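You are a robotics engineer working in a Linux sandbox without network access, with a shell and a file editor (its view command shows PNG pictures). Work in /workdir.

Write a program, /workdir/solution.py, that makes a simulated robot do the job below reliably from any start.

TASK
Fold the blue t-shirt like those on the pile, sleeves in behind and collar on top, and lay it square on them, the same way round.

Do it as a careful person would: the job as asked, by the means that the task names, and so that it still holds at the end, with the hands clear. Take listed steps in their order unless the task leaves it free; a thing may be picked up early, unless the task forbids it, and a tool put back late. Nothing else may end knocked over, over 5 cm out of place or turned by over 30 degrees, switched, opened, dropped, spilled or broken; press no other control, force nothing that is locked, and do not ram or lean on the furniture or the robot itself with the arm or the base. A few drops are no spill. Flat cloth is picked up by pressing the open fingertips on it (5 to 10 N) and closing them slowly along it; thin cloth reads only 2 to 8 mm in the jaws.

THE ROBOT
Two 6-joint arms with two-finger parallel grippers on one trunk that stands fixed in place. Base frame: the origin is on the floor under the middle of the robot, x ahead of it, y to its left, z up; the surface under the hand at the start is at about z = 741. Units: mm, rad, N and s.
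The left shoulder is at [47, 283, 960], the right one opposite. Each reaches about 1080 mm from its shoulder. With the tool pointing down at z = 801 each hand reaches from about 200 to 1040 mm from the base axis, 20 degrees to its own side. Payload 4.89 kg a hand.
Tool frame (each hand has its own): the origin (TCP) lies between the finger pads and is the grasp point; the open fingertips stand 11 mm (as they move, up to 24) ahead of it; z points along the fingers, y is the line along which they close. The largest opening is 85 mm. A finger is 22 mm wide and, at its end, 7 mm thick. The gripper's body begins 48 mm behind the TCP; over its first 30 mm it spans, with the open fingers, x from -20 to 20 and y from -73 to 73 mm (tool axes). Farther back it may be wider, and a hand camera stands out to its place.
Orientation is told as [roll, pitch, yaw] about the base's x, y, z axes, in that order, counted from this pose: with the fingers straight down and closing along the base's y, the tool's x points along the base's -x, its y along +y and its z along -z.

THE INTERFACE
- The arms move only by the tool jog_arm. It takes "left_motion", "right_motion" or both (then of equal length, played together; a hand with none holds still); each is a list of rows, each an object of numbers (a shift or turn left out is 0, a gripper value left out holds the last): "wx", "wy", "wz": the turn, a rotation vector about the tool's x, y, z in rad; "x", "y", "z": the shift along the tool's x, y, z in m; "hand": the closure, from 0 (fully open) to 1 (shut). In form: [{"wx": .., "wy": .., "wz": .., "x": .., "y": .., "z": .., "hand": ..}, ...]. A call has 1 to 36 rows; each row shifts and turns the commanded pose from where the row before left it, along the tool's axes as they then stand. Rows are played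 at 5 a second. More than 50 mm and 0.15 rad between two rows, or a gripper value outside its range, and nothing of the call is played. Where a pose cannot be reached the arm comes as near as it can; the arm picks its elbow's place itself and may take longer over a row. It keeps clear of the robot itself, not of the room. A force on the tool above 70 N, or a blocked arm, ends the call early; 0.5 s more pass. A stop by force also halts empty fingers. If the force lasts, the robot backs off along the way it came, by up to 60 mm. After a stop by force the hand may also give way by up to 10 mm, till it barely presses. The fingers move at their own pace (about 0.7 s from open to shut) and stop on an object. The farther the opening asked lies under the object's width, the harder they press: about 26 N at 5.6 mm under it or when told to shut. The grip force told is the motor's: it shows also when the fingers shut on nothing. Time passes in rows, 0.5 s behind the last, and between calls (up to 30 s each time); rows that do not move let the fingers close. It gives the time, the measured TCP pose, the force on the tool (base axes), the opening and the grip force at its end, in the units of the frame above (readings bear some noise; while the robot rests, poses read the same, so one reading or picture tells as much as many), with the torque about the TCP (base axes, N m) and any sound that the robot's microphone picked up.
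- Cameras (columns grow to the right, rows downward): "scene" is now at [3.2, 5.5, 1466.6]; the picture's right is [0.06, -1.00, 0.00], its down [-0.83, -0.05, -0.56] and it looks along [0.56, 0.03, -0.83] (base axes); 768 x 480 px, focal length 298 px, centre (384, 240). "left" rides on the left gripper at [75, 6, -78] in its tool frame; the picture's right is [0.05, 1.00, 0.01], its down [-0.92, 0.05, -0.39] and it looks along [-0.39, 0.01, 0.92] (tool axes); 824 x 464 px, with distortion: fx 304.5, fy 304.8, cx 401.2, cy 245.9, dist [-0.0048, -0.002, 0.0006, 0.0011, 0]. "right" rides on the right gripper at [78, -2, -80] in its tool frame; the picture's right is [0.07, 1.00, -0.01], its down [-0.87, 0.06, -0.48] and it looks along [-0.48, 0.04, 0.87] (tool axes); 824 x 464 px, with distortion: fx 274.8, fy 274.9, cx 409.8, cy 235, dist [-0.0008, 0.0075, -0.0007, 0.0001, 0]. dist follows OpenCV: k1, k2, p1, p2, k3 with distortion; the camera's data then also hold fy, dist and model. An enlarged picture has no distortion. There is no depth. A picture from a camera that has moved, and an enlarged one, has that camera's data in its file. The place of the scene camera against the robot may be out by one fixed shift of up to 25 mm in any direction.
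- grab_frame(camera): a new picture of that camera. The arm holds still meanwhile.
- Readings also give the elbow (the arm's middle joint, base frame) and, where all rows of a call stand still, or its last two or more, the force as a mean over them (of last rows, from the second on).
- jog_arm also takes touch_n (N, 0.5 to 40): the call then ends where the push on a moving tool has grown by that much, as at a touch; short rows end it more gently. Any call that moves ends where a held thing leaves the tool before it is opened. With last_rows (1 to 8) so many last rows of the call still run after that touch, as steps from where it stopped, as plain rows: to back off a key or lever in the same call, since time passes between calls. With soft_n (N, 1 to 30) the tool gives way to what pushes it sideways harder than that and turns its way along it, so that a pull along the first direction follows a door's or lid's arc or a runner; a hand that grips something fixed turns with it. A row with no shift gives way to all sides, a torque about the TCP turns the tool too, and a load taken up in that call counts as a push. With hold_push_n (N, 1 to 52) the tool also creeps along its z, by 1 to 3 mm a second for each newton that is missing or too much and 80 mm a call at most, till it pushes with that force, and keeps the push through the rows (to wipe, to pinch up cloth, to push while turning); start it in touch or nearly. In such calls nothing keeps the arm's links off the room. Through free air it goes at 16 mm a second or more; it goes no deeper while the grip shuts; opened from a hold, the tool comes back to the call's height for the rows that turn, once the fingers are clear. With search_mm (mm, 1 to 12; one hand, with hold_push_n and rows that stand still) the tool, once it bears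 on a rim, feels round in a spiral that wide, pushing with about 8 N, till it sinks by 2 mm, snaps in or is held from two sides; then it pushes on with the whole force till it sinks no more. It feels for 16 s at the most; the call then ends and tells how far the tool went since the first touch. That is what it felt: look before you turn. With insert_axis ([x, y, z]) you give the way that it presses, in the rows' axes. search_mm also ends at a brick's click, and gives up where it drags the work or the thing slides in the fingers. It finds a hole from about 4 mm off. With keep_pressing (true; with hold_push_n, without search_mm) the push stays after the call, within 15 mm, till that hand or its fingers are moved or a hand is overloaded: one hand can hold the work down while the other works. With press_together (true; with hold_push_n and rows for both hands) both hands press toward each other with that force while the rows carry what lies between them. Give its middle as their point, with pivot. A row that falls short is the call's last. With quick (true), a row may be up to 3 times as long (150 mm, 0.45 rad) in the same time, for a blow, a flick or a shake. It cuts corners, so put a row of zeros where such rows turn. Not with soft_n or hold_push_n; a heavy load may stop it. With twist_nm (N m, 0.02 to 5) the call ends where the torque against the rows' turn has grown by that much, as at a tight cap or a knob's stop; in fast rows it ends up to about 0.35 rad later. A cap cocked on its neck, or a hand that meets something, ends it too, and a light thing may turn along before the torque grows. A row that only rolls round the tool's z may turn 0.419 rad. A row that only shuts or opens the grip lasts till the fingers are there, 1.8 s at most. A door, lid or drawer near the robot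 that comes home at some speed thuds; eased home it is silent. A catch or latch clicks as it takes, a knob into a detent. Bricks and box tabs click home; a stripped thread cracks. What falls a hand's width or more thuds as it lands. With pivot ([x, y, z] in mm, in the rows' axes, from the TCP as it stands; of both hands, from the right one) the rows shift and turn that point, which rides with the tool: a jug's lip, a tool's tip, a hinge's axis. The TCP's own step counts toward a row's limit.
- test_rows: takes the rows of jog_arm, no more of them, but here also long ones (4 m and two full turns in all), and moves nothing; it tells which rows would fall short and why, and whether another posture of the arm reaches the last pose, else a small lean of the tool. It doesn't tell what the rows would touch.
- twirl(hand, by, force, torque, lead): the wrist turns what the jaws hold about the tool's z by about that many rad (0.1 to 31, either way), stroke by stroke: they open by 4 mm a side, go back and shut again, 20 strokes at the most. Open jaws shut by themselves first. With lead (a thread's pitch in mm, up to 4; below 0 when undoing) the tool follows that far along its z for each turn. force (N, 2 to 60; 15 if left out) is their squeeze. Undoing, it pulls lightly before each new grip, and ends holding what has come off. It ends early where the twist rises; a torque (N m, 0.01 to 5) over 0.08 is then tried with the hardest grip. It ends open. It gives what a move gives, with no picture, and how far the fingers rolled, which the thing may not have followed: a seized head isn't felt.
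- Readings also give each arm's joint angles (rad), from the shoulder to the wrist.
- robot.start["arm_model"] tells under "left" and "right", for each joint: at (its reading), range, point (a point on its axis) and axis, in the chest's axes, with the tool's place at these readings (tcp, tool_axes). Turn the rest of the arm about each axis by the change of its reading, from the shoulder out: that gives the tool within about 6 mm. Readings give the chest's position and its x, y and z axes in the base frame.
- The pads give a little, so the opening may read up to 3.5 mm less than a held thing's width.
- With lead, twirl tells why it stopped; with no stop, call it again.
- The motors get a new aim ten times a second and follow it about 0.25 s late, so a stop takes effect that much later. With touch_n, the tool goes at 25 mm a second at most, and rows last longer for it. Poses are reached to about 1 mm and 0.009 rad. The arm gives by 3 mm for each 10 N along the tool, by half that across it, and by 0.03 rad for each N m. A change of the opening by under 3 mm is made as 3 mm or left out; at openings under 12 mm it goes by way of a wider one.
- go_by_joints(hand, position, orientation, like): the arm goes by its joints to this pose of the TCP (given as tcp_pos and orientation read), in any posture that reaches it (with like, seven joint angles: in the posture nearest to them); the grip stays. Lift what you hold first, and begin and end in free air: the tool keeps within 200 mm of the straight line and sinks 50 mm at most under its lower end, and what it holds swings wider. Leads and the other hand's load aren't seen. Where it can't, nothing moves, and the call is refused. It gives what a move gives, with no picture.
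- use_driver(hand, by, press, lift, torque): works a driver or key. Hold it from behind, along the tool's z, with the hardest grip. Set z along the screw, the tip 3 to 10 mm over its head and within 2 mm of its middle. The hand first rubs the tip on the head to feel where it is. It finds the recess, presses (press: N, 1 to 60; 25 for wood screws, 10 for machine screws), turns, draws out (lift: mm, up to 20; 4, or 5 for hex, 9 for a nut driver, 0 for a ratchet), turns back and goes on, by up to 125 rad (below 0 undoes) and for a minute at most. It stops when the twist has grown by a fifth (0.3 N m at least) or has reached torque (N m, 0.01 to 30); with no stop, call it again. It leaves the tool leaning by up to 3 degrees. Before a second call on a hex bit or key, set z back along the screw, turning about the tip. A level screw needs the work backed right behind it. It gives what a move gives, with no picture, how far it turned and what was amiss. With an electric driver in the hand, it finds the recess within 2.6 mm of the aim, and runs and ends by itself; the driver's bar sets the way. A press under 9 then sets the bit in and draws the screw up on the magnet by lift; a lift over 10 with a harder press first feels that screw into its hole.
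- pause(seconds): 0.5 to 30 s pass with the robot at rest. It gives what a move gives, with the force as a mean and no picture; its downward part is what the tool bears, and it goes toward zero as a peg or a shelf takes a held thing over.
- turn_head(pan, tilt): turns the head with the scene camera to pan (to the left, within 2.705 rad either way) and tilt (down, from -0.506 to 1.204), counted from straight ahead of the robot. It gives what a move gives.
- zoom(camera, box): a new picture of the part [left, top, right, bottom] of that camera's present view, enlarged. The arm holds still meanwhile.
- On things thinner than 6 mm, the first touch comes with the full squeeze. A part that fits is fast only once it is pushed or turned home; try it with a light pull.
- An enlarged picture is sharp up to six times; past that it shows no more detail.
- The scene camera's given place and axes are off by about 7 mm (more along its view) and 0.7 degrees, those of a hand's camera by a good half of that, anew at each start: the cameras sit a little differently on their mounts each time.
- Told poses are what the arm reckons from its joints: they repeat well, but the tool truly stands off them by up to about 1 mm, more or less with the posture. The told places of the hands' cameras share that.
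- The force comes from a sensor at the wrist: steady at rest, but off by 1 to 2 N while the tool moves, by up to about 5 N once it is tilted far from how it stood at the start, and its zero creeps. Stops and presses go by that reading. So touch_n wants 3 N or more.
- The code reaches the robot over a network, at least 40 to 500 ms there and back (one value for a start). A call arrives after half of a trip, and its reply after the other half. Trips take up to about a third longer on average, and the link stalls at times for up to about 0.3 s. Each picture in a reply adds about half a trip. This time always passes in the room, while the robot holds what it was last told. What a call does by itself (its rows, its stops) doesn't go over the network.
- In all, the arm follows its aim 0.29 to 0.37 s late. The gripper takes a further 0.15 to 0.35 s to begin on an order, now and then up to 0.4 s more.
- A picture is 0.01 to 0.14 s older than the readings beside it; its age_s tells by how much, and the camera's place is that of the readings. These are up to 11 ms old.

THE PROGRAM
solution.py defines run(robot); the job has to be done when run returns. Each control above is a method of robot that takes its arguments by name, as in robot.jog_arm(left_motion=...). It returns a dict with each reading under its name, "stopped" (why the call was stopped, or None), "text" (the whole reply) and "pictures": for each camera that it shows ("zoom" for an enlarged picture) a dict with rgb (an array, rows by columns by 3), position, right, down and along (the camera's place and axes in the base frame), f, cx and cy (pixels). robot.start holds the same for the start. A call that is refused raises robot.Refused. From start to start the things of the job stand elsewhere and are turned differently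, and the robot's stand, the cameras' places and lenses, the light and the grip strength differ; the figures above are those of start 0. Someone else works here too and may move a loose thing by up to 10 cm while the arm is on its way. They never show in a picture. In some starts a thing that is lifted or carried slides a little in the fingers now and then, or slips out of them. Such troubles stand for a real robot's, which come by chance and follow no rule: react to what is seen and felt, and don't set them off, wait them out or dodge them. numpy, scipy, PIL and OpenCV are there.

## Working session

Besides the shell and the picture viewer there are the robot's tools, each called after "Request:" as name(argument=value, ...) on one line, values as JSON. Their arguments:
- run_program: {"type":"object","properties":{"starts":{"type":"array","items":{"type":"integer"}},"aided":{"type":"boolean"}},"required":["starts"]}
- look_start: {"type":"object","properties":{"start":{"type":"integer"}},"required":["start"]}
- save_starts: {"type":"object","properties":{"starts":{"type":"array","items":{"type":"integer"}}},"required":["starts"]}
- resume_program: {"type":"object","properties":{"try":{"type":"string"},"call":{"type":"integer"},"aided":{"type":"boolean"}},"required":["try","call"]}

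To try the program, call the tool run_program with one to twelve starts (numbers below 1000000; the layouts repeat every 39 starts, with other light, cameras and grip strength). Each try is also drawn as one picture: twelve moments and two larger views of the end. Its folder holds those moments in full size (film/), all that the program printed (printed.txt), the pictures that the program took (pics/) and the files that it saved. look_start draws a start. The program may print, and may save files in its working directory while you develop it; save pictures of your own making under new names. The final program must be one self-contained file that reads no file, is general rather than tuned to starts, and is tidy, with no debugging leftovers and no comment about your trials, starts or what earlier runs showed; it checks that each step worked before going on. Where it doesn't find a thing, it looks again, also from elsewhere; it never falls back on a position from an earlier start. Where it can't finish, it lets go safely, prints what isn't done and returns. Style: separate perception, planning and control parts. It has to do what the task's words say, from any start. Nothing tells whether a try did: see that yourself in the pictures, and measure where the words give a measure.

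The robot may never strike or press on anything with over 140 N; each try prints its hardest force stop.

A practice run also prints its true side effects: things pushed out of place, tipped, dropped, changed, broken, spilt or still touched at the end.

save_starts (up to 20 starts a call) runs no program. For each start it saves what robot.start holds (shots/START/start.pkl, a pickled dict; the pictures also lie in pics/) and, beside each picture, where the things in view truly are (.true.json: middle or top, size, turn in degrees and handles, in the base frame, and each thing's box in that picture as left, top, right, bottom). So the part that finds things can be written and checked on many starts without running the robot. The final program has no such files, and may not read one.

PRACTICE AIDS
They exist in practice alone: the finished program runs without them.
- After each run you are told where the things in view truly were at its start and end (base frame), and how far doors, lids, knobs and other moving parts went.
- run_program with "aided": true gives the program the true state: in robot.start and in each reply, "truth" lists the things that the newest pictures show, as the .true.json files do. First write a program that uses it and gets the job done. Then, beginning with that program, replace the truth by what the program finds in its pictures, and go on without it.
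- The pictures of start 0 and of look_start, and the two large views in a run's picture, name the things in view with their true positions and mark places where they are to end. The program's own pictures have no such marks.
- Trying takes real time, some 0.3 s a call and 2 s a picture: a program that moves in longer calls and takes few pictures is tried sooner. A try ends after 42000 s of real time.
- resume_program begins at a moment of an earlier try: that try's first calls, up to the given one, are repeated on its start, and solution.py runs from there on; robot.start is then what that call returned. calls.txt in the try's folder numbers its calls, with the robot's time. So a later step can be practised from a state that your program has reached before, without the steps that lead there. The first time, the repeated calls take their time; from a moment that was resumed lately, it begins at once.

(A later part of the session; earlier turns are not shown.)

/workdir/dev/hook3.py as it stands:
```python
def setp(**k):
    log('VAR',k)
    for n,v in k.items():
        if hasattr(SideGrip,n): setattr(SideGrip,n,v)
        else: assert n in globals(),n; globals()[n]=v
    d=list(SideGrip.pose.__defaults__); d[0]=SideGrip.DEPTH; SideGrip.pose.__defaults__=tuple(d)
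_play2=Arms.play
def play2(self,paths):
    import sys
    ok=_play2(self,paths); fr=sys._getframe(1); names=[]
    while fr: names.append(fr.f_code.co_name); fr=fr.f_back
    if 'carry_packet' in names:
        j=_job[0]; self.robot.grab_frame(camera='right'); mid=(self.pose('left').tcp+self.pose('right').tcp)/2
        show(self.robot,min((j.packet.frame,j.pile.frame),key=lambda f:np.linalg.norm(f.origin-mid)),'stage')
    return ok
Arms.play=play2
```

```bash
cd /workdir; cat src/d_control.py src/e_job.py
```

```text
# ------------------------------------------------------------------------------------- control

class Arms:
    """Plays paths of poses on the robot and keeps its newest readings."""

    ROW_SHIFT, ROW_TURN, ROWS_A_CALL = 48.0, 0.145, 36

    def __init__(self, robot):
        self.robot = robot
        self.reading = robot.start
        self.models = {hand: ArmModel(robot.start, hand) for hand in HANDS}

    def pose(self, hand):
        turn = Rotation.from_euler("xyz", self.reading[hand + "_orientation"]).as_matrix()
        return Pose(np.array(self.reading[hand + "_tcp_pos"], float), turn @ pointing_down(0.0),
                    self.reading[hand + "_finger_gap"])

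    def push(self, hand):
        return self.reading[hand + "_contact_force"][2]

    def nearest(self, point):
        return min(HANDS, key=lambda hand: np.linalg.norm(self.models[hand].base - point))

    def holding(self, hands, thickness):
        return all(thickness < self.pose(hand).gap < 20 for hand in hands)

    def balls(self, camera):
        """What of the arms may stand in a camera's view."""
        chains = []
        for hand, model in self.models.items():
            pose = self.pose(hand)
            chain = model.posture(pose.tcp, pose.axes).balls + [0, 0, 0, 20]
            chains.append(chain[:-model.HAND_BALLS] if hand == camera else chain)
        return np.vstack(chains)

    def at_end_of(self, paths):
        return all(np.linalg.norm(tips_of(self.pose(hand)._replace(gap=path[-1].gap))
                                  - tips_of(path[-1])) < 15 for hand, path in paths.items())

    def send(self, paths):
        """Sends paths of equal length, one for each hand. False if the robot stopped early."""
        rows = {hand: [] for hand in paths}
        last = {hand: self.pose(hand) for hand in paths}
        for poses in zip(*paths.values()):
            goals = {hand: self.models[hand].within_reach(pose) for hand, pose in zip(paths, poses)}
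            count = max(self.rows_between(last[hand], goals[hand]) for hand in paths)
            for hand in paths:
                rows[hand] += self.rows(last[hand], goals[hand], count)
            last = goals
        for first in range(0, max(map(len, rows.values())), self.ROWS_A_CALL):
            self.reading = self.robot.jog_arm(**{
                hand + "_motion": rows[hand][first:first + self.ROWS_A_CALL] for hand in paths})
            if self.reading["stopped"]:
                return False
        return True

    def progress(self, paths):
        """The index of the poses in the paths that the hands stand nearest to."""
        return int(np.argmin(sum(
            np.linalg.norm([pose.tcp - self.pose(hand).tcp for pose in path], axis=1)
            for hand, path in paths.items())))

    def play(self, paths):
        """Follows paths, passing over poses out of reach. False if the robot stopped early."""
        while self.send(paths):
            ahead = {hand: path[self.progress(paths) + 1:] for hand, path in paths.items()}
            if self.at_end_of(paths) or not all(ahead.values()):
                return True
            paths = ahead
        return False

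    def play_to_end(self, paths):
        """Follows paths, going on from where the robot stops when a hand loses its hold."""
        for _ in range(len(paths) + 1):
            if self.play(paths):
                return
            reached = self.progress(paths)
            paths = {hand: path[reached:] for hand, path in paths.items()}

    def play_or_return(self, paths):
        """Follows paths; if stopped well before their end, goes back and returns False."""
        if self.play(paths):
            return True
        reached = self.progress(paths)
        onward = reached + 1 >= 0.8 * max(map(len, paths.values()))
        self.play_to_end({hand: path[reached::1 if onward else -1] for hand, path in paths.items()})
        return onward

    def rows_between(self, start, goal):
        shift = np.linalg.norm(goal.tcp - start.tcp) / self.ROW_SHIFT
        turn = np.linalg.norm(turn_between(start.axes, goal.axes)) / self.ROW_TURN
        return int(max(shift, turn)) + 1

    @staticmethod
    def rows(start, goal, count):
        turn = turn_between(start.axes, goal.axes) / count
        shift = (goal.tcp - start.tcp) / count / 1000
        closure = np.clip(1 - goal.gap / FULL_GAP, 0, 1)
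        return [dict(zip(("x", "y", "z", "wx", "wy", "wz", "hand"),
                         map(float, [*(shift @ start.axes @ rotation(turn * k)), *turn, closure])))
                for k in range(count)]

    def move(self, goals):
        """Takes hands through free air to poses, and makes sure that they got there."""
        for _ in range(3):
            steps = max(self.rows_between(self.pose(hand), goals[hand]) for hand in goals) + 1
            ways = {hand: self.models[hand].way(self.pose(hand), goal, steps)
                    for hand, goal in goals.items()}
            self.play(self.in_turn(ways))
            if self.at_end_of(ways):
                return
        raise Unfinished("an arm does not get to where it is needed")

    def in_turn(self, ways):
        """Both hands' ways, with one hand waiting as long as it takes to keep the arms apart."""
        if len(ways) < 2:
            return ways
        steps = len(ways["left"])

        def staggered(first, second, wait):
            return {first: ways[first] + ways[first][-1:] * wait,
                    second: [self.pose(second)] * wait + ways[second]}

        def room(paths):
            left, right = (self.models[hand].postures([paths[hand]]) for hand in HANDS)
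            return min(clearance(left.balls, right.balls).min(), 50) // 5

        return max((staggered(*order, wait) for wait in (0, steps // 2, steps)
                    for order in (HANDS, HANDS[::-1])), key=room)

    def rest(self):
        self.move({hand: rest_pose(hand) for hand in HANDS})

    def press(self, hands, force, rows=4):
        self.reading = self.robot.jog_arm(
            hold_push_n=force, **{hand + "_motion": [{}] * rows for hand in hands})

    def shut_at(self, poses):
        """Waits at poses for the fingers to shut; tells whether they have, on nothing."""
        self.play({hand: [pose._replace(gap=0)] * 8 for hand, pose in poses.items()})
        return all(self.pose(hand).gap < 1.2 for hand in poses)

    def rise(self, hands, gap):
        """Opens the fingers where they are, then lifts them off the cloth."""
        poses = {hand: self.pose(hand) for hand in hands}
        self.play({hand: [Pose(pose.tcp + UP * height, pose.axes, max(gap, pose.gap))
                          for height in (1, 2, 3, 4, 20, 60)] for hand, pose in poses.items()})


class Eyes:
    """Takes the pictures, from wherever a thing shows whole."""

    def __init__(self, robot, arms):
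        self.robot, self.arms = robot, arms
        self.mounts = {hand: (robot.start["pictures"][hand], arms.pose(hand)) for hand in HANDS}
        self.offsets = dict.fromkeys(HANDS)
        self.doubted = []

    def shot(self, camera):
        """A picture, with a hand camera's place corrected, and the arms' balls at that moment."""
        picture = dict(self.robot.grab_frame(camera=camera)["pictures"][camera])
        if camera in HANDS:
            pose = self.arms.pose(camera)
            if self.offsets[camera] is None and pose.gap > FULL_GAP - 1:
                self.offsets[camera] = camera_offset(picture, pose)
            if self.offsets[camera] is not None:
                picture["position"] = picture["position"] + pose.axes @ self.offsets[camera]
        return picture, self.arms.balls(camera)

    def view(self, cameras, centre, radius):
        return TopView([self.shot(camera) for camera in cameras], centre, radius)

    def search(self, find, z):
        """A rough outline from the scene camera, which turns until it finds the thing."""
        self.arms.rest()
        for pan, tilt in ((0.0, 0.95), (-0.5, 0.9), (0.5, 0.9), (0.0, 0.7)):
            self.robot.turn_head(pan=pan, tilt=tilt)
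            outline = find(self.view(["scene"], np.array([600.0, 0.0, z]), 850))
            if outline:
                return outline
        outline = find(self.view(HANDS, np.array([600.0, 0.0, z]), 850))
        if not outline:
            raise Unfinished(f"the {find.__name__} is nowhere to be seen")
        return outline

    def from_above(self, find, centre, radius, stand):
        """The view and the outline of a thing that is thought to lie within a circle.

        `stand(centre, extra)` gives the poses of the hands that look, with extra room in view.
        """
        for attempt in range(4):
            poses = stand(centre, 15 * attempt)
            self.arms.move({hand: poses.get(hand, rest_pose(hand)) for hand in HANDS})
            view = self.view(poses, centre, radius + 100 + 20 * attempt)
            outline = find(view)
            if outline and view.shows_all_of(outline) and (
                    attempt == 3 or np.linalg.norm(outline.centre - centre) < 0.2 * radius):
                return view, outline
            centre = (outline or self.search(find, centre[2])).centre
        raise Unfinished(f"the {find.__name__} does not show whole")

    def survey(self, centre, radius, angle):
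        """The outline of the shirt at its full length, by both hands' cameras."""
        return self.from_above(TopView.shirt, centre, radius, lambda at, extra: surveying_poses(
            Frame(at, angle), 310 + 2 * extra))[1]

    def inspect(self, find, hand, centre, radius):
        """The view and the outline of a folded shirt, by one hand's camera."""
        return self.from_above(find, centre, radius, lambda at, extra: {
            hand: viewing_pose(*self.mounts[hand], at, radius + 25 + extra)})

    def height_of(self, find, hand, outline):
        """The z of an outline that a hand has just inspected, by a second look from aside."""
        pose = self.arms.pose(hand)
        camera = self.shot(hand)[0]["position"]
        for step in np.array([-120.0, 120.0]) * np.sign(pose.tcp[1]):
            self.arms.move({hand: pose._replace(tcp=pose.tcp + [0, step, 0])})
            shot = self.shot(hand)
            view = TopView([shot], outline.centre, outline.radius + 100)
            other = find(view)
            if other and view.shows_all_of(other) and abs(other.area / outline.area - 1) < 0.1:
                return height_by_parallax([outline, other], [camera, shot[0]["position"]])
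        raise Unfinished(f"the height of the {find.__name__} cannot be seen")

    def has_moved(self, outline, flat=False):
        """Whether any camera, from where it is now, sees that a thing has left its outline.

        A thing that was doubted, and then found in the same place, is not doubted again.
        """
        if any(np.linalg.norm(outline.centre - centre) < 6 for centre in self.doubted):
            return False
        for camera, margin in (("left", 15), ("right", 15), ("scene", 50)):
            view = self.view([camera], outline.centre, outline.radius + 80)
            if view.contradicts(outline, margin, flat and camera in HANDS):
                self.doubted.append(outline.centre)
                return True
        return False


# ----------------------------------------------------------------------------------------- job

class Job:
    """The steps of the job. Each looks, acts, and looks again until it has worked."""

    ATTEMPTS = 5
    TOLERANCE, MAX_OVERHANG = 25.0, 15.0
    FLAT_THICKNESS, FOLDED_THICKNESS = 2.3, 20.0

    def __init__(self, robot):
        self.arms = Arms(robot)
        self.eyes = Eyes(robot, self.arms)
        self.table_z = NOMINAL_TABLE_Z
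        self.outline = self.frame = None  # of the shirt as last seen; the origin is on its hem
        self.packet = self.pile = self.pile_outline = self.pile_hand = None

    def steps(self):
        return [("finding the shirt and the pile", self.find_things),
                ("folding in the first side", lambda: self.fold_side(1)),
                ("folding in the second side", lambda: self.fold_side(-1)),
                ("folding the shirt in half", self.fold_in_half),
                ("laying it on the pile", self.stack),
                ("squaring it up", self.square_up)]

    def find_things(self):
        rough_pile = self.eyes.search(TopView.pile, self.table_z + self.FOLDED_THICKNESS)
        rough = self.eyes.search(TopView.shirt, self.table_z)
        angle = flat_shirt_frame(rough).angle
        rough = self.eyes.survey(rough.centre, rough.radius, angle)
        self.feel_table(rough.centre)
        self.pile_hand = self.arms.nearest(rough_pile.centre)
        _, outline = self.eyes.inspect(TopView.pile, self.pile_hand, rough_pile.centre,
                                       rough_pile.radius)
        z = self.eyes.height_of(TopView.pile, self.pile_hand, outline)
        self.pile_outline = Outline(outline.points + UP * (z - outline.centre[2]))
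        self.look_at_pile()
        self.outline = self.eyes.survey(self.on_table(rough.centre, 3), rough.radius, angle)
        self.frame = flat_shirt_frame(self.outline).shifted(0, 0, -3)

    def on_table(self, point, height=0.0):
        return np.array([point[0], point[1], self.table_z + height])

    def feel_table(self, point):
        """Finds the table's height by a light press on the flat shirt."""
        hand = self.arms.nearest(point)
        self.arms.move({other: tips_at(self.on_table(point, 28), pointing_down(0.0), 20)
                        if other == hand else rest_pose(other) for other in HANDS})
        unloaded = self.arms.push(hand)
        for _ in range(2 * self.ATTEMPTS):
            before = self.arms.pose(hand).tcp[2]
            self.arms.press([hand], 7)
            if self.arms.push(hand) - unloaded > 3 and before - self.arms.pose(hand).tcp[2] < 3:
                self.table_z = tips_of(self.arms.pose(hand))[2] - self.FLAT_THICKNESS
                self.arms.rise([hand], 0)
                return
        raise Unfinished("the table cannot be felt")

    def look_at_pile(self):
        for attempt in range(self.ATTEMPTS):
            view, self.pile_outline = self.eyes.inspect(
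                TopView.pile, self.pile_hand, self.pile_outline.centre,
                self.pile_outline.radius + 8 * attempt)
            (best, box), (second, _), *_ = collar_scores(view, self.pile_outline)
            if best > 1.3 * second:
                self.pile = box._replace(frame=box.frame.shifted(0, 0, self.FOLDED_THICKNESS / 2))
                return
        raise Unfinished("no collar shows on the pile")

    def look_at_shirt(self):
        middle = self.frame.point(self.frame.local(self.outline.centre)[0], 0, 4)
        outline = self.eyes.survey(middle, self.outline.radius, self.frame.angle)
        self.frame, self.outline = follow(self.frame, self.outline, outline), outline

    def look_at_packet(self, expected):
        """Finds the folded shirt near a frame on the surface that it lies on; returns the view."""
        half = self.FOLDED_THICKNESS / 2 + 2
        view, self.outline = self.eyes.inspect(
            TopView.shirt, self.pile_hand, expected.point(0, 0, half), self.pile_outline.radius)
        box = self.outline.box(expected.angle)
        self.packet = box._replace(frame=box.frame.shifted(0, 0, -half))
        return view

    def fold_side(self, side):
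        for attempt in range(self.ATTEMPTS):
            pinches = side_fold(self.outline, self.frame, side, self.pile.width, 3 * attempt)
            if not pinches:
                return
            self.fold(pinches, rise=0.8, steps=10)
            self.look_at_shirt()
        raise Unfinished("the side does not stay folded in")

    def fold_in_half(self):
        for attempt in range(self.ATTEMPTS):
            strip = self.outline.box(self.frame.angle)
            frame = Frame(self.on_table(strip.frame.origin), strip.frame.angle)
            if self.fold(half_fold(self.outline, frame, 3 * attempt), rise=0.55, steps=16):
                self.look_at_packet(Frame(frame.point(-0.3 * strip.length, 0), frame.angle + np.pi))
                if self.packet.length < 0.7 * strip.length:
                    return
            self.look_at_shirt()
        raise Unfinished("the shoulders do not stay in the fingers")

    def fold(self, pinches, rise, steps):
        """Pinches up an edge and lays it over. If it slips, lays it back and returns False."""
        arms = self.arms
        pinches = share_out(pinches, arms.models)

        def over(pinch, height):
            return finger_at(pinch.point + UP * height, -pinch.out, pinch.axes, pinch.gap)

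        arms.move({hand: over(pinch, 65) for hand, pinch in pinches.items()})
        if self.eyes.has_moved(self.outline, flat=True):
            return False
        arms.play({hand: [over(pinch, height) for height in (45, 28, 16, 8)]
                   for hand, pinch in pinches.items()})
        arms.press(pinches, 7)
        arms.play({hand: closing_path(arms.pose(hand), pinch) for hand, pinch in pinches.items()})
        if not arms.holding(pinches, 1.2):
            arms.rise(pinches, 30)
            return False
        paths = {hand: folding_path(pinch, rise, steps) for hand, pinch in pinches.items()}
        folded = arms.play_or_return(paths)
        onward = -1 if folded else 1
        arms.play({hand: brushing_path(arms.pose(hand), onward * pinch.out,
                                       self.table_z + (pinch.brush if folded else 7))
                   for hand, pinch in pinches.items()})
        return folded

    def stack(self):
        spots = [self.frame.point(u, v) for u in (150, 220, 290) for v in (-140, -70, 0, 70, 140)]
        for _ in range(self.ATTEMPTS + 2):
            grips, spot = self.plan_carry(spots)
            if spot is not self.packet.frame:
                expected = self.turn_packet(spot)
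            elif self.carry_packet(grips):
                return
            else:
                expected = spot
            self.look_at_pile()
            self.look_at_packet(expected)
        raise Unfinished("the folded shirt does not stay in the fingers")

    def plan_carry(self, spots):
        if size_error(self.packet, self.pile) > 2 * self.TOLERANCE:
            raise Unfinished("the shirt has come unfolded")
        planner = CarryPlanner(self.arms.models, self.pile, self.packet.width, self.table_z)
        return planner.plan(self.packet.frame, spots)

    def turn_packet(self, goal):
        """Slides and turns the packet under two fingertips; returns where it should now lie."""
        arms, start = self.arms, self.packet.frame
        hand = arms.nearest(start.toward(goal, 0.5).origin)
        path = turning_path(arms.models[hand], start, goal)

        def raised(pose, height):
            return pose._replace(tcp=pose.tcp + UP * height)

        arms.move({other: raised(path[0], 75) if other == hand else rest_pose(other)
                   for other in HANDS})
        if self.eyes.has_moved(self.outline):
            return start
        arms.play({hand: [raised(path[0], height) for height in (50, 30, 14)]})
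        arms.press([hand], 4)
        pressed = arms.pose(hand).tcp[2] - path[0].tcp[2]
        arms.play({hand: [raised(pose, pressed) for pose in path[1:]]})
        turned = turn_between(path[0].axes, arms.pose(hand).axes)[2]
        arms.rise([hand], 0)
        return Frame(self.on_table(arms.pose(hand).tcp), start.angle - turned)

    def carry_packet(self, grips):
        """Takes the packet to the pile. If that fails, lays it back and returns False."""
        arms, start, goal = self.arms, self.packet.frame, self.pile.frame

        def both(plan, *args):
            return {hand: plan(grip, *args) for hand, grip in grips.items()}

        arms.move(both(SideGrip.hover, start))
        if self.eyes.has_moved(self.outline) or self.eyes.has_moved(self.pile_outline):
            return False
        arms.play(both(SideGrip.taking_path, start))
        if not (arms.holding(HANDS, 3.5)
                and arms.play_or_return(both(SideGrip.carrying_path, start, goal, 14))):
            arms.play(both(lambda grip: grip.for_taking().leaving_path(start)))
            return False
        arms.play_to_end(both(SideGrip.landing_path, goal))
        arms.play(both(SideGrip.leaving_path, landing_frames(goal)[-1]))
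        pats = both(SideGrip.patting_path, goal)
        if arms.shut_at({hand: path[0] for hand, path in pats.items()}):
            arms.play(pats)
        arms.rest()
        return True

    def square_up(self):
        """Lays the packet anew while that can bring its edges much nearer to the pile's."""
        view = self.look_at_packet(self.pile.frame)
        for _ in range(2):
            good_enough = max(0.75 * self.TOLERANCE, size_error(self.packet, self.pile) / 2 + 10)
            if not good_enough < edge_error(self.packet, self.pile) < self.pile.width / 3:
                break
            self.carry_packet(self.plan_carry([])[0])
            view = self.look_at_packet(self.pile.frame)
        self.arms.rest()
        self.check_neatness(view)

    def check_neatness(self, view):
        measures = [("its size is off by", size_error(self.packet, self.pile), self.TOLERANCE),
                    ("an edge is off by", edge_error(self.packet, self.pile), self.TOLERANCE),
                    ("it sticks out by", self.outline.overhang(self.packet), self.MAX_OVERHANG)]
        faults = [f"{words} {mm:.0f} mm" for words, mm, limit in measures if mm > limit]
        _, by_collar = collar_scores(view, self.outline, printed=True)[0]
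        if by_collar.frame.u @ self.pile.frame.u < 0.7:
            faults.append("its collar does not show at the right end")
        if faults:
            raise Unfinished("the shirt is laid down, but " + " and ".join(faults))

    def let_go(self):
        """Opens the hands and takes them clear, as far as the robot still moves."""
        try:
            self.arms.rise(HANDS, 40)
            self.arms.rest()
        except (Unfinished, self.arms.robot.Refused) as trouble:
            print(f"The hands may not be clear: {trouble}.")


def run(robot):
    job = Job(robot)
    steps = job.steps()
    for index, (_, step) in enumerate(steps):
        try:
            step()
        except (Unfinished, robot.Refused) as trouble:
            job.let_go()
            print(f"Stopped: {trouble}. Not done: {', '.join(name for name, _ in steps[index:])}.")
            return
    print("The blue t-shirt lies folded on the pile.")
```

```bash
cd /workdir; cat dev/mk.sh; cat dev/hooks.py 2>/dev/null | head -120; ls dev; ls runs | tail -15; ls runs/026*17*/ runs/026*17*/pics | head -80
```

```text
cd /workdir; cat src/[a-e]_*.py > /tmp/core.py; cat src/[a-e]_*.py dev/hook.py dev/hook2.py dev/hook3.py "$@" > solution.py; python3 -c "import ast;ast.parse(open('solution.py').read())"; python3 -m pyflakes /tmp/core.py 2>/dev/null
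body.py
body2.py
crop.py
dry.py
e1.py
e10.py
e2.py
e3.py
e4.py
e5.py
e6.py
e7.py
e8.py
e9.py
ed.py
ft.py
half.py
hook.py
hook2.py
hook3.py
kin.py
last.sh
lib0.py
mk.sh
mont.py
piles.py
plantest.py
r17.py
rect.py
res.py
stage.py
strip.py
sum.sh
sum2.sh
v1.py
v2.py
025_start94
025_start95
025_start96
026_start0
026_start1
026_start12
026_start13
026_start17
026_start18
026_start2
026_start3
026_start4
026_start5
026_start6
026_start7
runs/026_start17/:
calls.txt
film
film.png
log.txt
pics
printed.txt
side_final.png
solution.py
top_0.png
top_1.png
top_final.png

runs/026_start17/pics:
000_left.json
000_left.png
000_right.json
000_right.png
000_scene.json
000_scene.png
003_scene.json
003_scene.png
006_scene.json
006_scene.png
008_left.json
008_left.png
009_right.json
009_right.png
018_right.json
018_right.png
019_right.json
019_right.png
022_right.json
022_right.png
024_right.json
024_right.png
027_left.json
027_left.png
028_right.json
028_right.png
030_left.json
030_left.png
031_right.json
031_right.png
032_scene.json
032_scene.png
041_left.json
041_left.png
042_right.json
042_right.png
045_left.json
045_left.png
046_right.json
046_right.png
047_scene.json
047_scene.png
056_left.json
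056_left.png
057_right.json
057_right.png
060_left.json
060_left.png
061_right.json
061_right.png
062_scene.json
062_scene.png
071_right.json
071_right.png
074_left.json
074_left.png
075_right.json
075_right.png
076_scene.json
076_scene.png
083_right.json
083_right.png
086_right.json
086_right.png
089_right.json
089_right.png
```

```bash
cd /workdir; cat dev/res.py; cat dev/stage.py; cat runs/026*start17*/log.txt | cut -c1-220 | head -70
```

```text
import sys,glob,re,cv2,numpy as np,os
run=sys.argv[1]; ds=sorted(glob.glob('/workdir/runs/%s_start*'%run),key=lambda d:int(d.split('start')[1])); tiles=[]
for d in ds:
    L=open(d+'/log.txt').read().splitlines(); s=d.split('start')[1]
    g=lambda k:[l for l in L if l.startswith(k)]
    gaps=[]
    for i,l in enumerate(L):
        if (' press<fold' in l) and i+1<len(L): gaps.append('/'.join(re.findall(r'gap ([\d.]+)',L[i+1])))
        if 'play<play<play2' in l and i>1 and 'TRUTH stage' in ''.join(L[i+1:i+3]) and 'TRUTH stage' not in L[i-1]: gaps.append('C'+'/'.join(re.findall(r'gap ([\d.]+)',l)))
    pk=[re.sub(r'.*(L\d+ W\d+)\) off (.*) turn (.*) overhang (.*)',r'\1 \2 a\3 o\4',l).replace('.0,',',').replace('.0]',']').replace(', ',',') for l in g('PACKET')]
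    tops=[l.split()[-1] for l in g('TRUTH packet')]
    pl=g('PLAN'); pl=re.sub(r'\.0\b','',pl[-1][5:pl[-1].index(']]')+2]).replace(' ','') if pl else ''
    pl=re.sub(r'\[1\d\d[.\d]*,','[',pl)
    ev=[l[:60].split('time')[0] for l in L if l.startswith(('MOVED','NOTE')) or (l.startswith('J') and not l.endswith('None')) or (l.startswith('SHORT') and float(l.split()[2])>8)]
    print(s,*[v[4:] for v in g('VAR')],' '.join(gaps),pl,'|',' | '.join(pk[:1]+pk[1:][-1:]),'n%d'%len(pk),'top',','.join(tops),*g('EDGE'),*ev,*[p[6:70] for p in g('PRINT') if 'lies folded' not in p])
    t=[]
    for n in ('top_0','top_final','side_final'):
        im=cv2.imread(d+'/'+n+'.png') if os.path.exists(d+'/'+n+'.png') else np.zeros((400,400,3),np.uint8)
        if n=='side_final': h,w=im.shape[:2]; m=int(min(h,w)*.42); im=im[h//2-m:h//2+m,w//2-m:w//2+m]; t.append(cv2.resize(im,(250,250),interpolation=cv2.INTER_AREA))
        else: t.append(cv2.resize(im[25:375,55:345],(207,250),interpolation=cv2.INTER_AREA))
    t=np.hstack(t); t=np.uint8(np.clip(t*(200/max(np.percentile(t,90),1)),0,255)); cv2.putText(t,s,(3,18),0,.6,(0,0,255),2); tiles.append(t)
while len(tiles)%3: tiles.append(tiles[0]*0)
cv2.imwrite('/tmp/m.png',np.vstack([np.hstack(tiles[i:i+3]) for i in range(0,len(tiles),3)]))
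import sys,glob,re,numpy as np
print('per stage: neck v/hem v/fold v, collar-end width, fold u..collar u, mid z/top')
for d in sorted(glob.glob('/workdir/runs/%s_start*'%sys.argv[1]),key=lambda d:int(d.split('start')[1])):
    L=[l for l in open(d+'/log.txt').read().splitlines() if l.startswith('TRUTH')]
    i=[k for k,l in enumerate(L) if l.startswith('TRUTH stage')]
    if not i: continue
    o=[]
    for l in L[i[0]-1:i[-1]+1]:
        m=re.match(r'TRUTH \w+ own (.*) neck (.*) corners (.*) mid (.*) top (.*)',l); own,neck,c,mid,top=[np.array(eval(x)) for x in m.groups()]; c=c[np.argsort(c[:,0])]
        if mid[2]>70: continue
        o.append('%d/%d/%d w%d %d..%d z%d/%d'%(neck[1],own[:2,1].mean(),c[:2,1].mean(),np.ptp(c[2:,1]),c[:2,0].mean(),c[2:,0].mean(),mid[2],top))
    print(d.split('start')[1],' | '.join(o))
VAR {'HEM': -1}
J1 send<play<play<play2 t=2.4 rt=1 | l [440, 350, 1129] F[1, 1, -1] gap 85.1 | r [440, -350, 1129] F[1, 0, 0] gap 85.1 None
J4 send<play<play<play2 t=5.3 rt=4 | l [440, 350, 1130] F[0, 0, 0] gap 85.1 | r [439, -349, 1131] F[1, 0, 0] gap 85.1 None
J7 send<play<play<play2 t=10.5 rt=7 | l [602, 116, 1051] F[0, 0, 0] gap 85.1 | r [670, -229, 1051] F[0, 0, 1] gap 85.1 None
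J10 send<play<play<play2 t=14.9 rt=12 | l [440, 350, 1130] F[1, 0, 0] gap 85.1 | r [623, -54, 792] F[1, 0, 0] gap 20.0 None
J11 press<feel_table<find_things<new t=16.5 rt=13 | r [623, -54, 782] F[1, 0, 0] gap 20.0 None
J12 press<feel_table<find_things<new t=18.1 rt=25 | r [623, -54, 774] F[-1, 0, 4] gap 20.0 None
J13 press<feel_table<find_things<new t=19.6 rt=45 | r [624, -54, 773] F[-2, 0, 7] gap 20.0 None
J14 send<play<play<play2 t=21.6 rt=61 | r [624, -54, 831] F[0, 0, 0] gap 20.0 None
J15 send<play<play<play2 t=25.5 rt=64 | l [440, 350, 1129] F[0, 0, 0] gap 85.1 | r [609, -485, 972] F[0, 0, 0] gap 85.1 None
J18 send<play<play<play2 t=28.6 rt=67 | r [609, -366, 972] F[0, 0, 1] gap 85.1 None
J20 send<play<play<play2 t=31.4 rt=69 | l [440, 350, 1130] F[0, 0, 0] gap 85.1 | r [600, -481, 990] F[1, 0, 0] gap 85.1 None
J22 send<play<play<play2 t=36.3 rt=72 | l [591, 119, 1060] F[0, 1, 0] gap 85.1 | r [656, -227, 1061] F[1, -1, 0] gap 85.1 None
FOUND table 747.4 747.0 pile box(533 -484 z782 a-68.7 L212 W180) cams [[1.0, -0.0, 2.0], [4.0, -1.0, -5.0]]
TRUTH flat own [[0, -167, 2], [-1, 166, 2], [345, 253, 2], [347, -252, 2]] neck [434, 1, 2] corners [[-1, 166, 2], [0, -167, 2], [347, -252, 2], [345, 253, 2]] mid [232, 0, 2] top 7
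J25 send<play<play<play2 t=40.2 rt=76 | l [676, 210, 833] F[0, 0, 0] gap 38.0 | r [393, 59, 834] F[1, 0, 0] gap 38.3 None
J29 send<play<play<play2 t=42.9 rt=82 | l [676, 211, 777] F[0, 0, 0] gap 38.0 | r [395, 59, 776] F[1, 0, 1] gap 38.3 None
J30 press<fold<fold_side<<lambda> t=44.5 rt=96 | l [676, 211, 771] F[-2, 1, 9] gap 38.0 | r [395, 59, 771] F[-1, 0, 9] gap 38.9 None
J31 send<play<play<play2 t=46.9 rt=135 | l [681, 193, 774] F[1, 1, 6] gap 3.6 | r [398, 40, 773] F[0, 2, 7] gap 2.0 None
J32 send<play<play<play2 t=49.7 rt=177 | l [730, -58, 783] F[0, 0, 0] gap 3.6 | r [416, -51, 785] F[1, 0, 2] gap 2.0 None
J33 send<play<play<play2 t=52.2 rt=210 | l [739, -103, 826] F[0, 1, 0] gap 26.5 | r [425, -97, 826] F[0, 0, 0] gap 25.9 None
J34 send<play<play<play2 t=55.4 rt=212 | l [590, 118, 1060] F[1, 0, 0] gap 85.1 | r [660, -226, 1062] F[0, -1, 0] gap 85.1 None
TRUTH shirt own [[1, -166, 2], [8, 21, 14], [340, -60, 9], [347, -251, 2]] neck [432, 1, 2] corners [[-1, 69, 3], [1, -166, 2], [347, -251, 2], [423, 89, 13]] mid [231, -33, 4] top 20
J37 send<play<play<play2 t=59.4 rt=216 | l [459, -244, 834] F[1, 0, 1] gap 37.6 | r [778, -272, 834] F[0, 0, 0] gap 38.0 None
J41 send<play<play<play2 t=62.1 rt=222 | l [460, -244, 776] F[0, 0, 1] gap 37.6 | r [779, -272, 777] F[0, 0, 1] gap 38.0 None
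J42 press<fold<fold_side<<lambda> t=63.7 rt=237 | l [460, -244, 771] F[0, 1, 6] gap 38.0 | r [780, -272, 771] F[-1, -1, 8] gap 38.0 None
J43 send<play<play<play2 t=66.1 rt=276 | l [457, -226, 774] F[0, -1, 6] gap 2.0 | r [776, -254, 773] F[1, -2, 8] gap 2.3 None
J44 send<play<play<play2 t=68.9 rt=323 | l [436, -129, 785] F[0, 0, 1] gap 2.0 | r [722, -7, 791] F[0, 0, 1] gap 2.3 None
J45 send<play<play<play2 t=71.3 rt=358 | l [426, -82, 826] F[0, 0, 0] gap 25.9 | r [712, 38, 832] F[1, 0, 0] gap 25.6 None
J46 send<play<play<play2 t=75.7 rt=362 | l [584, 120, 1063] F[0, 1, 0] gap 84.8 | r [658, -222, 1063] F[1, 0, 0] gap 85.1 None
TRUTH shirt own [[12, -19, 16], [7, 22, 12], [339, -58, 10], [339, 47, 17]] neck [432, 1, 2] corners [[0, 70, 2], [5, -90, 6], [426, -91, 6], [424, 89, 12]] mid [231, -4, 7] top 25
J49 send<play<play<play2 t=79.0 rt=366 | l [800, 53, 830] F[1, 0, 0] gap 46.1 | r [829, -90, 830] F[1, -1, 0] gap 46.4 None
J53 send<play<play<play2 t=81.6 rt=378 | l [800, 52, 775] F[0, 0, 0] gap 46.1 | r [830, -90, 775] F[0, 0, 1] gap 46.4 None
J54 press<fold<fold_in_half t=83.2 rt=403 | l [800, 52, 771] F[1, 1, 7] gap 46.1 | r [829, -90, 771] F[1, 0, 4] gap 46.4 None
J55 send<play<play<play2 t=86.3 rt=475 | l [777, 47, 776] F[-1, -1, 5] gap 4.3 | r [807, -94, 775] F[1, 1, 3] gap 3.6 None
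J56 send<play<play<play2 t=90.4 rt=580 | l [419, -21, 800] F[1, 0, 1] gap 4.0 | r [448, -163, 799] F[0, 0, 1] gap 3.6 None
J57 send<play<play<play2 t=92.9 rt=627 | l [374, -30, 840] F[0, 0, 0] gap 25.9 | r [402, -172, 841] F[0, 0, 0] gap 25.6 None
J58 send<play<play<play2 t=96.5 rt=632 | l [442, 350, 1130] F[0, 0, 0] gap 85.1 | r [554, -80, 967] F[0, 0, -1] gap 85.1 None
PACKET box(484 -83 z747 a-167.4 L216 W181) off [3.0, -2.0] turn 1.0 overhang 8
TRUTH packet own [[72, 14, 12], [73, -30, 10], [23, 53, 16], [29, -53, 10]] neck [105, 1, 2] corners [[106, -83, 20], [100, 84, 17], [-105, 84, 13], [-97, -91, 5]] mid [-7, 1, 13] top 38
COLLAR [(41, 0), (14, 91), (12, -89), (9, -179)]
PLAN [[180.7, -1.0, 0.65, 0.7, 1.0], [180.7, 1.0, 0.8, 0.4, 1.0]] [ 573. -203.] -46 False
J60 send<play<play<play2 t=101.7 rt=638 | l [440, 350, 1130] F[0, 0, 0] gap 85.1 | r [484, -83, 833] F[0, 0, 1] gap 85.1 None
J64 send<play<play<play2 t=104.2 rt=648 | r [484, -83, 773] F[0, 0, 0] gap 85.1 None
J65 press<turn_packet<stack t=105.8 rt=673 | r [484, -83, 770] F[1, 0, 2] gap 85.1 None
J66 send<play<play<play2 t=110.0 rt=752 | r [572, -204, 770] F[0, 0, 1] gap 85.1 None
J67 send<play<play<play2 t=112.0 rt=780 | r [573, -204, 830] F[1, 0, 0] gap 85.1 None
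J68 send<play<play<play2 t=115.2 rt=783 | l [440, 350, 1130] F[1, 0, 0] gap 85.1 | r [600, -480, 981] F[0, 0, 0] gap 85.1 None
J70 send<play<play<play2 t=118.7 rt=786 | l [440, 350, 1130] F[1, 1, 0] gap 85.1 | r [640, -202, 968] F[0, 0, 0] gap 85.1 None
PACKET box(572 -202 z747 a-49.3 L217 W181) off [-2.0, 0.0] turn -3.5 overhang 8
TRUTH packet own [[75, 14, 9], [75, -32, 10], [26, 53, 14], [30, -53, 10]] neck [107, 1, 2] corners [[-97, -91, 4], [108, -83, 17], [101, 84, 15], [-104, 83, 13]] mid [-5, -1, 12] top 37
COLLAR [(41, 0), (14, -179), (11, -89), (7, 91)]
PLAN [[181.38, -1.0, 0.65, 0.7, 1.0], [181.38, 1.0, 0.8, 0.4, 1.0]] [ 572. -202.] -49 True
J72 send<play<play<play2 t=127.3 rt=793 | l [504, -286, 877] F[2, 0, 0] gap 58.3 | r [668, -149, 879] F[2, -1, 0] gap 58.0 None
TRUTH stage own [[75, 14, 9], [75, -32, 10], [26, 53, 14], [30, -53, 10]] neck [107, 1, 2] corners [[-97, -91, 4], [108, -83, 17], [101, 84, 15], [-104, 83, 13]] mid [-5, -1, 12] top 37
J80 send<play<play<play2 t=134.7 rt=881 | l [534, -259, 776] F[4, 3, 11] gap 8.5 | r [639, -173, 774] F[-1, -3, 8] gap 4.9 None
SHORT left 5.2 0.01 time: 134.7 left_tcp_pos: [533.9, -258.9, 776.3] left_orientation: [-0.892, 0.491, 1.759] left_contact_force: [3.5, 3.1, 10.7] left_moment: [0.17, -0.07, -0.01] left_finger_gap: 8.5 left_finger_force:
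TRUTH stage own [[74, 12, 10], [73, -28, 10], [26, 53, 11], [32, -52, 16]] neck [107, 1, 2] corners [[-87, -94, 5], [105, -80, 19], [93, 82, 6], [-96, 82, 11]] mid [-3, -1, 12] top 41
J82 send<play<play<play2 t=140.2 rt=1046 | l [446, -442, 938] F[4, 2, -1] gap 8.5 | r [571, -395, 937] F[-1, -2, -2] gap 4.9 None
SHORT right 5.3 0.01 time: 140.2 left_tcp_pos: [446.4, -441.5, 938.0] left_orientation: [-0.773, 0.538, 1.484] left_contact_force: [3.6, 1.5, -1.0] left_moment: [-0.09, -0.09, 0.05] left_finger_gap: 8.5 left_finger_force
TRUTH stage own [[-21, 19, 97], [-18, -32, 121], [-65, 51, 139], [-59, -54, 141]] neck [3, -2, 99] corners [[-140, -95, 78], [14, -81, 131], [-11, 84, 118], [-135, 79, 75]] mid [-80, -3, 114] top 166
J84 send<play<play<play2 t=143.1 rt=1141 | l [476, -525, 819] F[9, 3, 0] gap 8.5 | r [609, -479, 816] F[-6, -4, 0] gap 4.9 None
TRUTH stage own [[67, 13, 14], [69, -28, 13], [27, 56, 19], [30, -56, 22]] neck [86, 3, 6] corners [[-87, -97, 10], [105, -77, 21], [81, 84, 8], [-91, 80, 24]] mid [-3, -2, 17] top 47
J86 send<play<play<play2 t=146.2 rt=1186 | l [454, -540, 891] F[0, -1, -2] gap 62.5 | r [632, -472, 896] F[2, -1, -1] gap 70.4 None
TRUTH stage own [[67, 13, 14], [69, -29, 13], [26, 48, 21], [29, -60, 22]] neck [89, 3, 7] corners [[-89, -98, 6], [108, -79, 20], [83, 81, 20], [-92, 79, 23]] mid [-4, -5, 18] top 44
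J88 send<play<play<play2 t=148.9 rt=1188 | l [463, -531, 893] F[1, 0, -1] gap 0.0 | r [621, -473, 891] F[2, 0, -1] gap 0.0 None
TRUTH stage own [[67, 13, 14], [69, -29, 13], [26, 48, 21], [29, -60, 22]] neck [89, 3, 7] corners [[-89, -98, 6], [108, -79, 20], [83, 81, 20], [-92, 79, 23]] mid [-4, -5, 18] top 44
J90 send<play<play<play2 t=151.7 rt=1201 | l [464, -531, 893] F[1, 0, -1] gap 0.0 | r [621, -473, 892] F[2, -1, -1] gap 0.0 None
TRUTH stage own [[67, 13, 14], [69, -29, 13], [27, 48, 22], [30, -60, 19]] neck [89, 3, 7] corners [[-90, -98, 6], [109, -78, 20], [84, 81, 20], [-92, 79, 22]] mid [-4, -5, 18] top 40
J92 send<play<play<play2 t=159.0 rt=1207 | l [438, 349, 1130] F[0, 0, 0] gap 85.1 | r [441, -350, 1130] F[1, 0, 0] gap 84.8 None
```

```bash
cd /workdir; python3 dev/res.py 025 | cut -c1-260; python3 dev/res.py 026 | cut -c1-260; cat dev/hook3.py | head -60
```

```text
78 2.0/2.0 1.5/1.5 3.6/1.5 [[1,0.8,0,1],[-1,0.8,0,1]] | L227 W184 [-1,2] a-0.8 o8 | L225 W181 [-1,1] a2.0 o8 n3 top  EDGE 11
79 2.2/2.2 1.5/1.9 7.0/7.8 [[1,0.8,0.3,-1],[-1,0.8,0,-1]] | L216 W180 [-2,-2] a-2.4 o7 | L199 W179 [1,7] a-0.6 o11 n3 top  EDGE 8
80 2.0/2.4 3.2/2.4 4.1/6.0 [[1,0.8,0.4,-1],[-1,0.8,-0.1,-1]] | L219 W182 [-9,-1] a1.4 o8 | L220 W185 [-2,9] a-0.4 o9 n3 top  EDGE 11
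82 2.5/2.5 3.6/3.2 5.1/6.5 [[1,0.8,-0.4,-1],[-1,0.8,0,1]] | L213 W181 [-2,-2] a3.8 o8 | L209 W183 [2,4] a-0.5 o10 n3 top  EDGE 7
83 2.1/2.1 2.1/2.3 3.9/5.2 [[1,0.8,0,-1],[-1,0.8,0,-1]] | L219 W180 [1,-3] a-0.4 o9 | L209 W183 [1,8] a1.4 o10 n3 top  EDGE 12
84 2.1/2.1 2.1/1.5 3.3/2.7 [[1,0.8,-0.5,1],[-1,0.8,0.2,1]] | L224 W178 [-1,-1] a-0.4 o7 | L220 W179 [0,5] a2.4 o7 n3 top  EDGE 10
85 2.1/2.1 1.6/1.6 3.7/3.2 [[1,0.8,0,-1],[-1,0.8,0,-1]] | L211 W173 [-8,0] a-1.1 o6 | L198 W179 [3,1] a-1.2 o5 n3 top  EDGE 11 SHORT left 8.6 0.02 
88 2.9/2.5 2.1/2.1 7.2/6.1 [[1,0.8,0,1],[-1,0.8,0,1]] | L220 W174 [-4,-1] a-0.2 o6 | L200 W176 [2,6] a0.6 o10 n3 top  EDGE 8
92 2.1/2.4 2.1/2.1 3.8/5.6 [[-1,0.8,0.4,-1],[1,0.65,0.4,1]] | L210 W171 [-8,1] a-2.5 o4 | L210 W175 [-1,-9] a-0.2 o8 n3 top  EDGE 12
94 1.6/1.9 1.6/1.6 2.9/3.1 [[1,0.65,-0.7,-1],[-1,0.8,-0.3,-1]] | L216 W176 [5,4] a-3.7 o7 | L213 W184 [1,-7] a-0.3 o6 n3 top  EDGE 10
95 2.4/2.4 2.4/2.1 3.8/3.8 [[-1,0.65,0.7,1],[1,0.8,0.5,1]] | L218 W182 [-4,-2] a-0.6 o9 | L216 W183 [-0,-8] a0.4 o11 n3 top  EDGE 10
96 2.1/2.8 2.4/2.1 3.8/5.6 [[1,0.8,0,1],[-1,0.8,0,1]] | L210 W176 [-6,0] a-0.4 o8 | L197 W169 [-2,4] a0.4 o11 n3 top  EDGE 10
0 {'HEM': -5} 4.1/3.2 4.4/3.6 3.6/4.4 C58.0/58.5 [[1,0.8,0,1],[-1,0.8,0,1]] | L216 W182 [-8,1] a-1.5 o10 | L201 W189 [-1,-0] a-0.1 o8 n3 top 38,37,33 EDGE 7
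1 {'HEM': -1} 2.0/2.0 2.0/2.4 6.4/6.0 C58.4/58.0 [[1,0.8,0.3,-1],[-1,0.8,0,-1]] | L219 W183 [-6,1] a0.9 o7 | L213 W183 [1,-5] a0.7 o8 n3 top 33,32,34 EDGE 9
2 {'HEM': -5} 2.7/2.3 2.3/2.0 4.7/4.3 C58.1/58.5 [[1,0.8,0.4,-1],[-1,0.8,-0.1,-1]] | L210 W180 [5,-7] a2.6 o11 | L202 W186 [-1,-1] a0.2 o9 n3 top 35,34,38 EDGE 7
3 {'HEM': -1} 1.4/2.2 2.2/1.4 5.0/3.6 C58.3/58.3 [[1,0.8,0,-1],[-1,0.8,0,-1]] | L216 W176 [-1,-3] a0.7 o7 | L208 W177 [2,6] a-0.5 o5 n3 top 34,33,33 EDGE 8 SHORT left 10.3 0.02 
4 {'HEM': -5} 1.9/2.8 2.5/1.9 3.7/3.7 C58.0/58.3 [[1,0.8,-0.4,-1],[-1,0.8,0,1]] | L218 W185 [-3,-3] a-0.0 o9 | L214 W196 [3,0] a0.5 o8 n3 top 47,45,39 EDGE 9
5 {'HEM': -1} 2.0/2.0 2.5/2.0 5.6/3.1 C58.0/58.5 [[1,0.8,0,-1],[-1,0.8,0,-1]] | L211 W178 [-2,-2] a1.2 o6 | L195 W180 [3,0] a1.6 o8 n3 top 33,31,36 EDGE 13
6 {'HEM': -5} 2.9/2.9 2.3/2.9 7.6/7.6 C58.3/58.0 [[1,0.8,-0.5,1],[-1,0.65,0,1]] | L216 W177 [-1,-5] a1.0 o8 | L209 W181 [-1,2] a-0.4 o11 n3 top 34,34,38 EDGE 3
7 {'HEM': -1} 1.9/2.7 1.9/1.6 4.9/4.1 C58.3/58.1 [[1,0.8,0,-1],[-1,0.8,0,-1]] | L213 W171 [-8,-0] a-0.0 o6 | L200 W174 [4,5] a-0.7 o8 n3 top 39,39,38 EDGE 8
12 {'HEM': -5} 1.5/2.1 0.0/2.1 1.5/2.1 3.3/2.1 C57.9/57.9 [[1,0.65,0.6,-1],[-1,0.8,-0.2,-1]] | L222 W181 [1,-4] a-0.7 o13 | L220 W183 [0,1] a-2.8 o9 n5 top 38,37,36,35,43 EDGE 9 SHORT left 9.4 0.01 
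13 {'HEM': -1} 2.5/2.5 2.1/2.5 2.9/4.0 C58.0/58.3 [[1,0.8,-0.4,1],[-1,0.8,0,1]] | L215 W172 [-10,0] a-1.3 o6 | L203 W172 [1,-1] a0.4 o9 n3 top 38,38,42 EDGE 6
17 {'HEM': -1} 3.6/2.0 2.0/2.3 4.3/3.6 C58.3/58.0 [[-1,0.65,0.7,1],[1,0.8,0.4,1]] | L216 W181 [3,-2] a1.0 o8 | L196 W182 [-5,-2] a1.0 o17 n3 top 38,37,40 EDGE 14 Stopped: the shirt is laid down, but it sticks out by 17 mm. Not
18 {'HEM': -5} 2.4/2.4 2.4/2.7 4.3/7.3 C58.3/58.1 [[1,0.8,0,1],[-1,0.8,0,1]] | L217 W177 [-4,6] a0.5 o8 | L213 W183 [2,-0] a-2.0 o8 n3 top 37,36,38 EDGE 7
def setp(**k):
    log('VAR',k)
    for n,v in k.items():
        if hasattr(SideGrip,n): setattr(SideGrip,n,v)
        else: assert n in globals(),n; globals()[n]=v
    d=list(SideGrip.pose.__defaults__); d[0]=SideGrip.DEPTH; SideGrip.pose.__defaults__=tuple(d)
_play2=Arms.play
def play2(self,paths):
    import sys
    ok=_play2(self,paths); fr=sys._getframe(1); names=[]
    while fr: names.append(fr.f_code.co_name); fr=fr.f_back
    if 'carry_packet' in names:
        j=_job[0]; self.robot.grab_frame(camera='right'); mid=(self.pose('left').tcp+self.pose('right').tcp)/2
        show(self.robot,min((j.packet.frame,j.pile.frame),key=lambda f:np.linalg.norm(f.origin-mid)),'stage')
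    return ok
Arms.play=play2
```

```bash
cd /workdir; for r in 010 011 012 013 014 015 016 017 018 019 020 021 022 023 024; do echo "== $r: $(ls -d runs/${r}_* 2>/dev/null | wc -l) $(grep -h -m1 -o 'AHEAD = [0-9.]*' runs/${r}_*/solution.py | sort -u | tr '\n' ' ')"; grep -h '^VAR' runs/${r}_*/log.txt 2>/dev/null | sort | uniq -c | cut -c1-170; done; cat dev/v1.py; cat dev/hook2.py | head -50
```

```text
== 010: 6 
== 011: 6 
== 012: 12 
== 013: 12 AHEAD = 33.0 
== 014: 3 AHEAD = 33.0 
== 015: 12 AHEAD = 30.0 
      1 VAR {'AHEAD': 20, 'SPREAD': 5}
      3 VAR {'AHEAD': 20}
      4 VAR {'SPREAD': 5}
      4 VAR {}
== 016: 12 AHEAD = 26.0 
      4 VAR {'PAT': 12, 'TILT_COST': 1}
      1 VAR {'PAT': 12, 'TILT_COST': 3}
      4 VAR {'PAT': 19, 'TILT_COST': 1}
      3 VAR {'PAT': 19, 'TILT_COST': 3}
== 017: 12 AHEAD = 26.0 
      8 VAR {'PAT': 14, 'TILT_COST': 1.5}
      4 VAR {'PAT': 14, 'TILT_COST': 3}
== 018: 1 
== 019: 4 AHEAD = 26.0 
== 020: 1 AHEAD = 26.0 
== 021: 1 AHEAD = 26.0 
== 022: 1 AHEAD = 26.0 
== 023: 1 AHEAD = 26.0 
== 024: 12 AHEAD = 26.0 
def variant(robot):
    setp(HEM=-1 if which(robot)%2 else -5)
def show(robot,F,tag=''):
    for t in things(robot):
        if t['name'].startswith('blue'):
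            f=lambda P:np.round((np.array(P)-F.origin)@np.array([F.u,F.v,UP]).T).astype(int).tolist()
            log('TRUTH',tag,'own',f(t['own_corners']),'neck',f(t['neck']),'corners',f(t['corners']),'mid',f(t['centre']),'top',round(t['top_z']-F.origin[2]))
def after(cls,name,fn):
    old=getattr(cls,name)
    def new(self,*a,**k):
        r=old(self,*a,**k); fn(self,r,*a); return r
    setattr(cls,name,new)
def _found(j,r):
    sh=[t for t in things(j.arms.robot) if t['name'].startswith('blue')]
    log('FOUND table %.1f'%j.table_z,sh and sh[0]['centre'][2]-2,'pile',fmt(j.pile),'cams',[None if o is None else np.round(o).tolist() for o in j.eyes.offsets.values()]); show(j.arms.robot,j.frame,'flat')
after(Job,'find_things',_found)
after(Job,'look_at_shirt',lambda j,r:show(j.arms.robot,j.frame,'shirt'))
_k=[0]
def _packet(j,r,e):
    log('PACKET',fmt(j.packet),'off',np.round(e.local(j.packet.frame.origin)).tolist(),'turn %.1f'%np.degrees(wrap(j.packet.frame.angle-e.angle)),'overhang %.0f'%j.outline.overhang(j.packet)); show(j.arms.robot,j.packet.frame,'packet')
    log('COLLAR',[(round(c*1000),round(np.degrees(wrap(b.frame.angle-j.packet.frame.angle)))) for c,b in collar_scores(r,j.outline,True)]); e is j.pile.frame and log('EDGE %.0f'%edge_error(j.packet,j.pile))
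    F=e if e is j.pile.frame else j.packet.frame; g=np.arange(150,-150,-.75)
    P=F.point(0,0,12)+g[:,None,None]*F.u+g[None,:,None]*F.v
    im=cv2.remap(np.asarray(_shot[0]['rgb'],np.uint8),*np.float32(project(_shot[0],P)),cv2.INTER_CUBIC)[:,:,::-1].copy()
    a,b=j.pile.width/1.5,j.pile.length/1.5; cv2.rectangle(im,(int(200-a),int(200-b)),(int(200+a),int(200+b)),(0,0,255),1)
    cv2.imwrite('top_final.png' if e is j.pile.frame else 'top_%d.png'%_k[0],im); _k[0]+=1
after(Job,'look_at_packet',_packet)
_shot=[None]
after(Eyes,'shot',lambda e,r,c:_shot.__setitem__(0,r[0]))
after(Eyes,'has_moved',lambda e,r,o:r and log('MOVED',e.robot.n))
after(CarryPlanner,'plan',lambda p,r,k,s:log('PLAN',[np.round(g,2).tolist() for g in r[0].values()],np.round(r[1].origin[:2]),round(np.degrees(wrap(r[1].angle))),r[1] is k))
_job=[None]
after(Job,'steps',lambda j,r:_job.__setitem__(0,j))
KEYS= {0: [504.9, 244.3], 1: [524.6, 198.7], 2: [689.8, 329.5], 3: [521.4, 206.2], 4: [654.9, 392.1], 5: [550.6, 415.7], 6: [507.4, 238.4], 7: [672.1, 252.5], 8: [511.7, 227.4], 9: [691.0, 372.9], 10: [626.1, 197.2], 11: [531.5, 338.9], 12: [560.9, 218.0], 13: [594.2, 180.4], 14: [590.6, 270.3], 15: [549.5, 110.0], 16: [576.9, 255.5], 17: [678.6, 335.3], 18: [635.8, 430.7], 19: [520.6, 208.5]}
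def which(robot): return min(KEYS,key=lambda i:np.linalg.norm(np.array(KEYS[i])-robot.start['left_tcp_pos'][:2]))
def zoom_at(robot,P,half,name):
    c=robot.grab_frame(camera='scene')['pictures']['scene']; u,v=project(c,P); r=c['f']*half/((P-c['position'])@c['along'])
    z=robot.zoom(camera='scene',box=[int(max(0,u-r*1.3)),int(max(0,v-r)),int(min(768,u+r*1.3)),int(min(480,v+r))])
    cv2.imwrite(name+'.png',np.asarray(z['pictures']['zoom']['rgb'],np.uint8)[:,:,::-1])
def variant(robot): pass
_run=run
def run(robot):
    robot=Spy(robot); variant(robot); _run(robot); j=_job[0]
    if j.pile: zoom_at(robot,j.pile.frame.origin,170,'side_final'); show(robot,j.pile.frame,'final')
```

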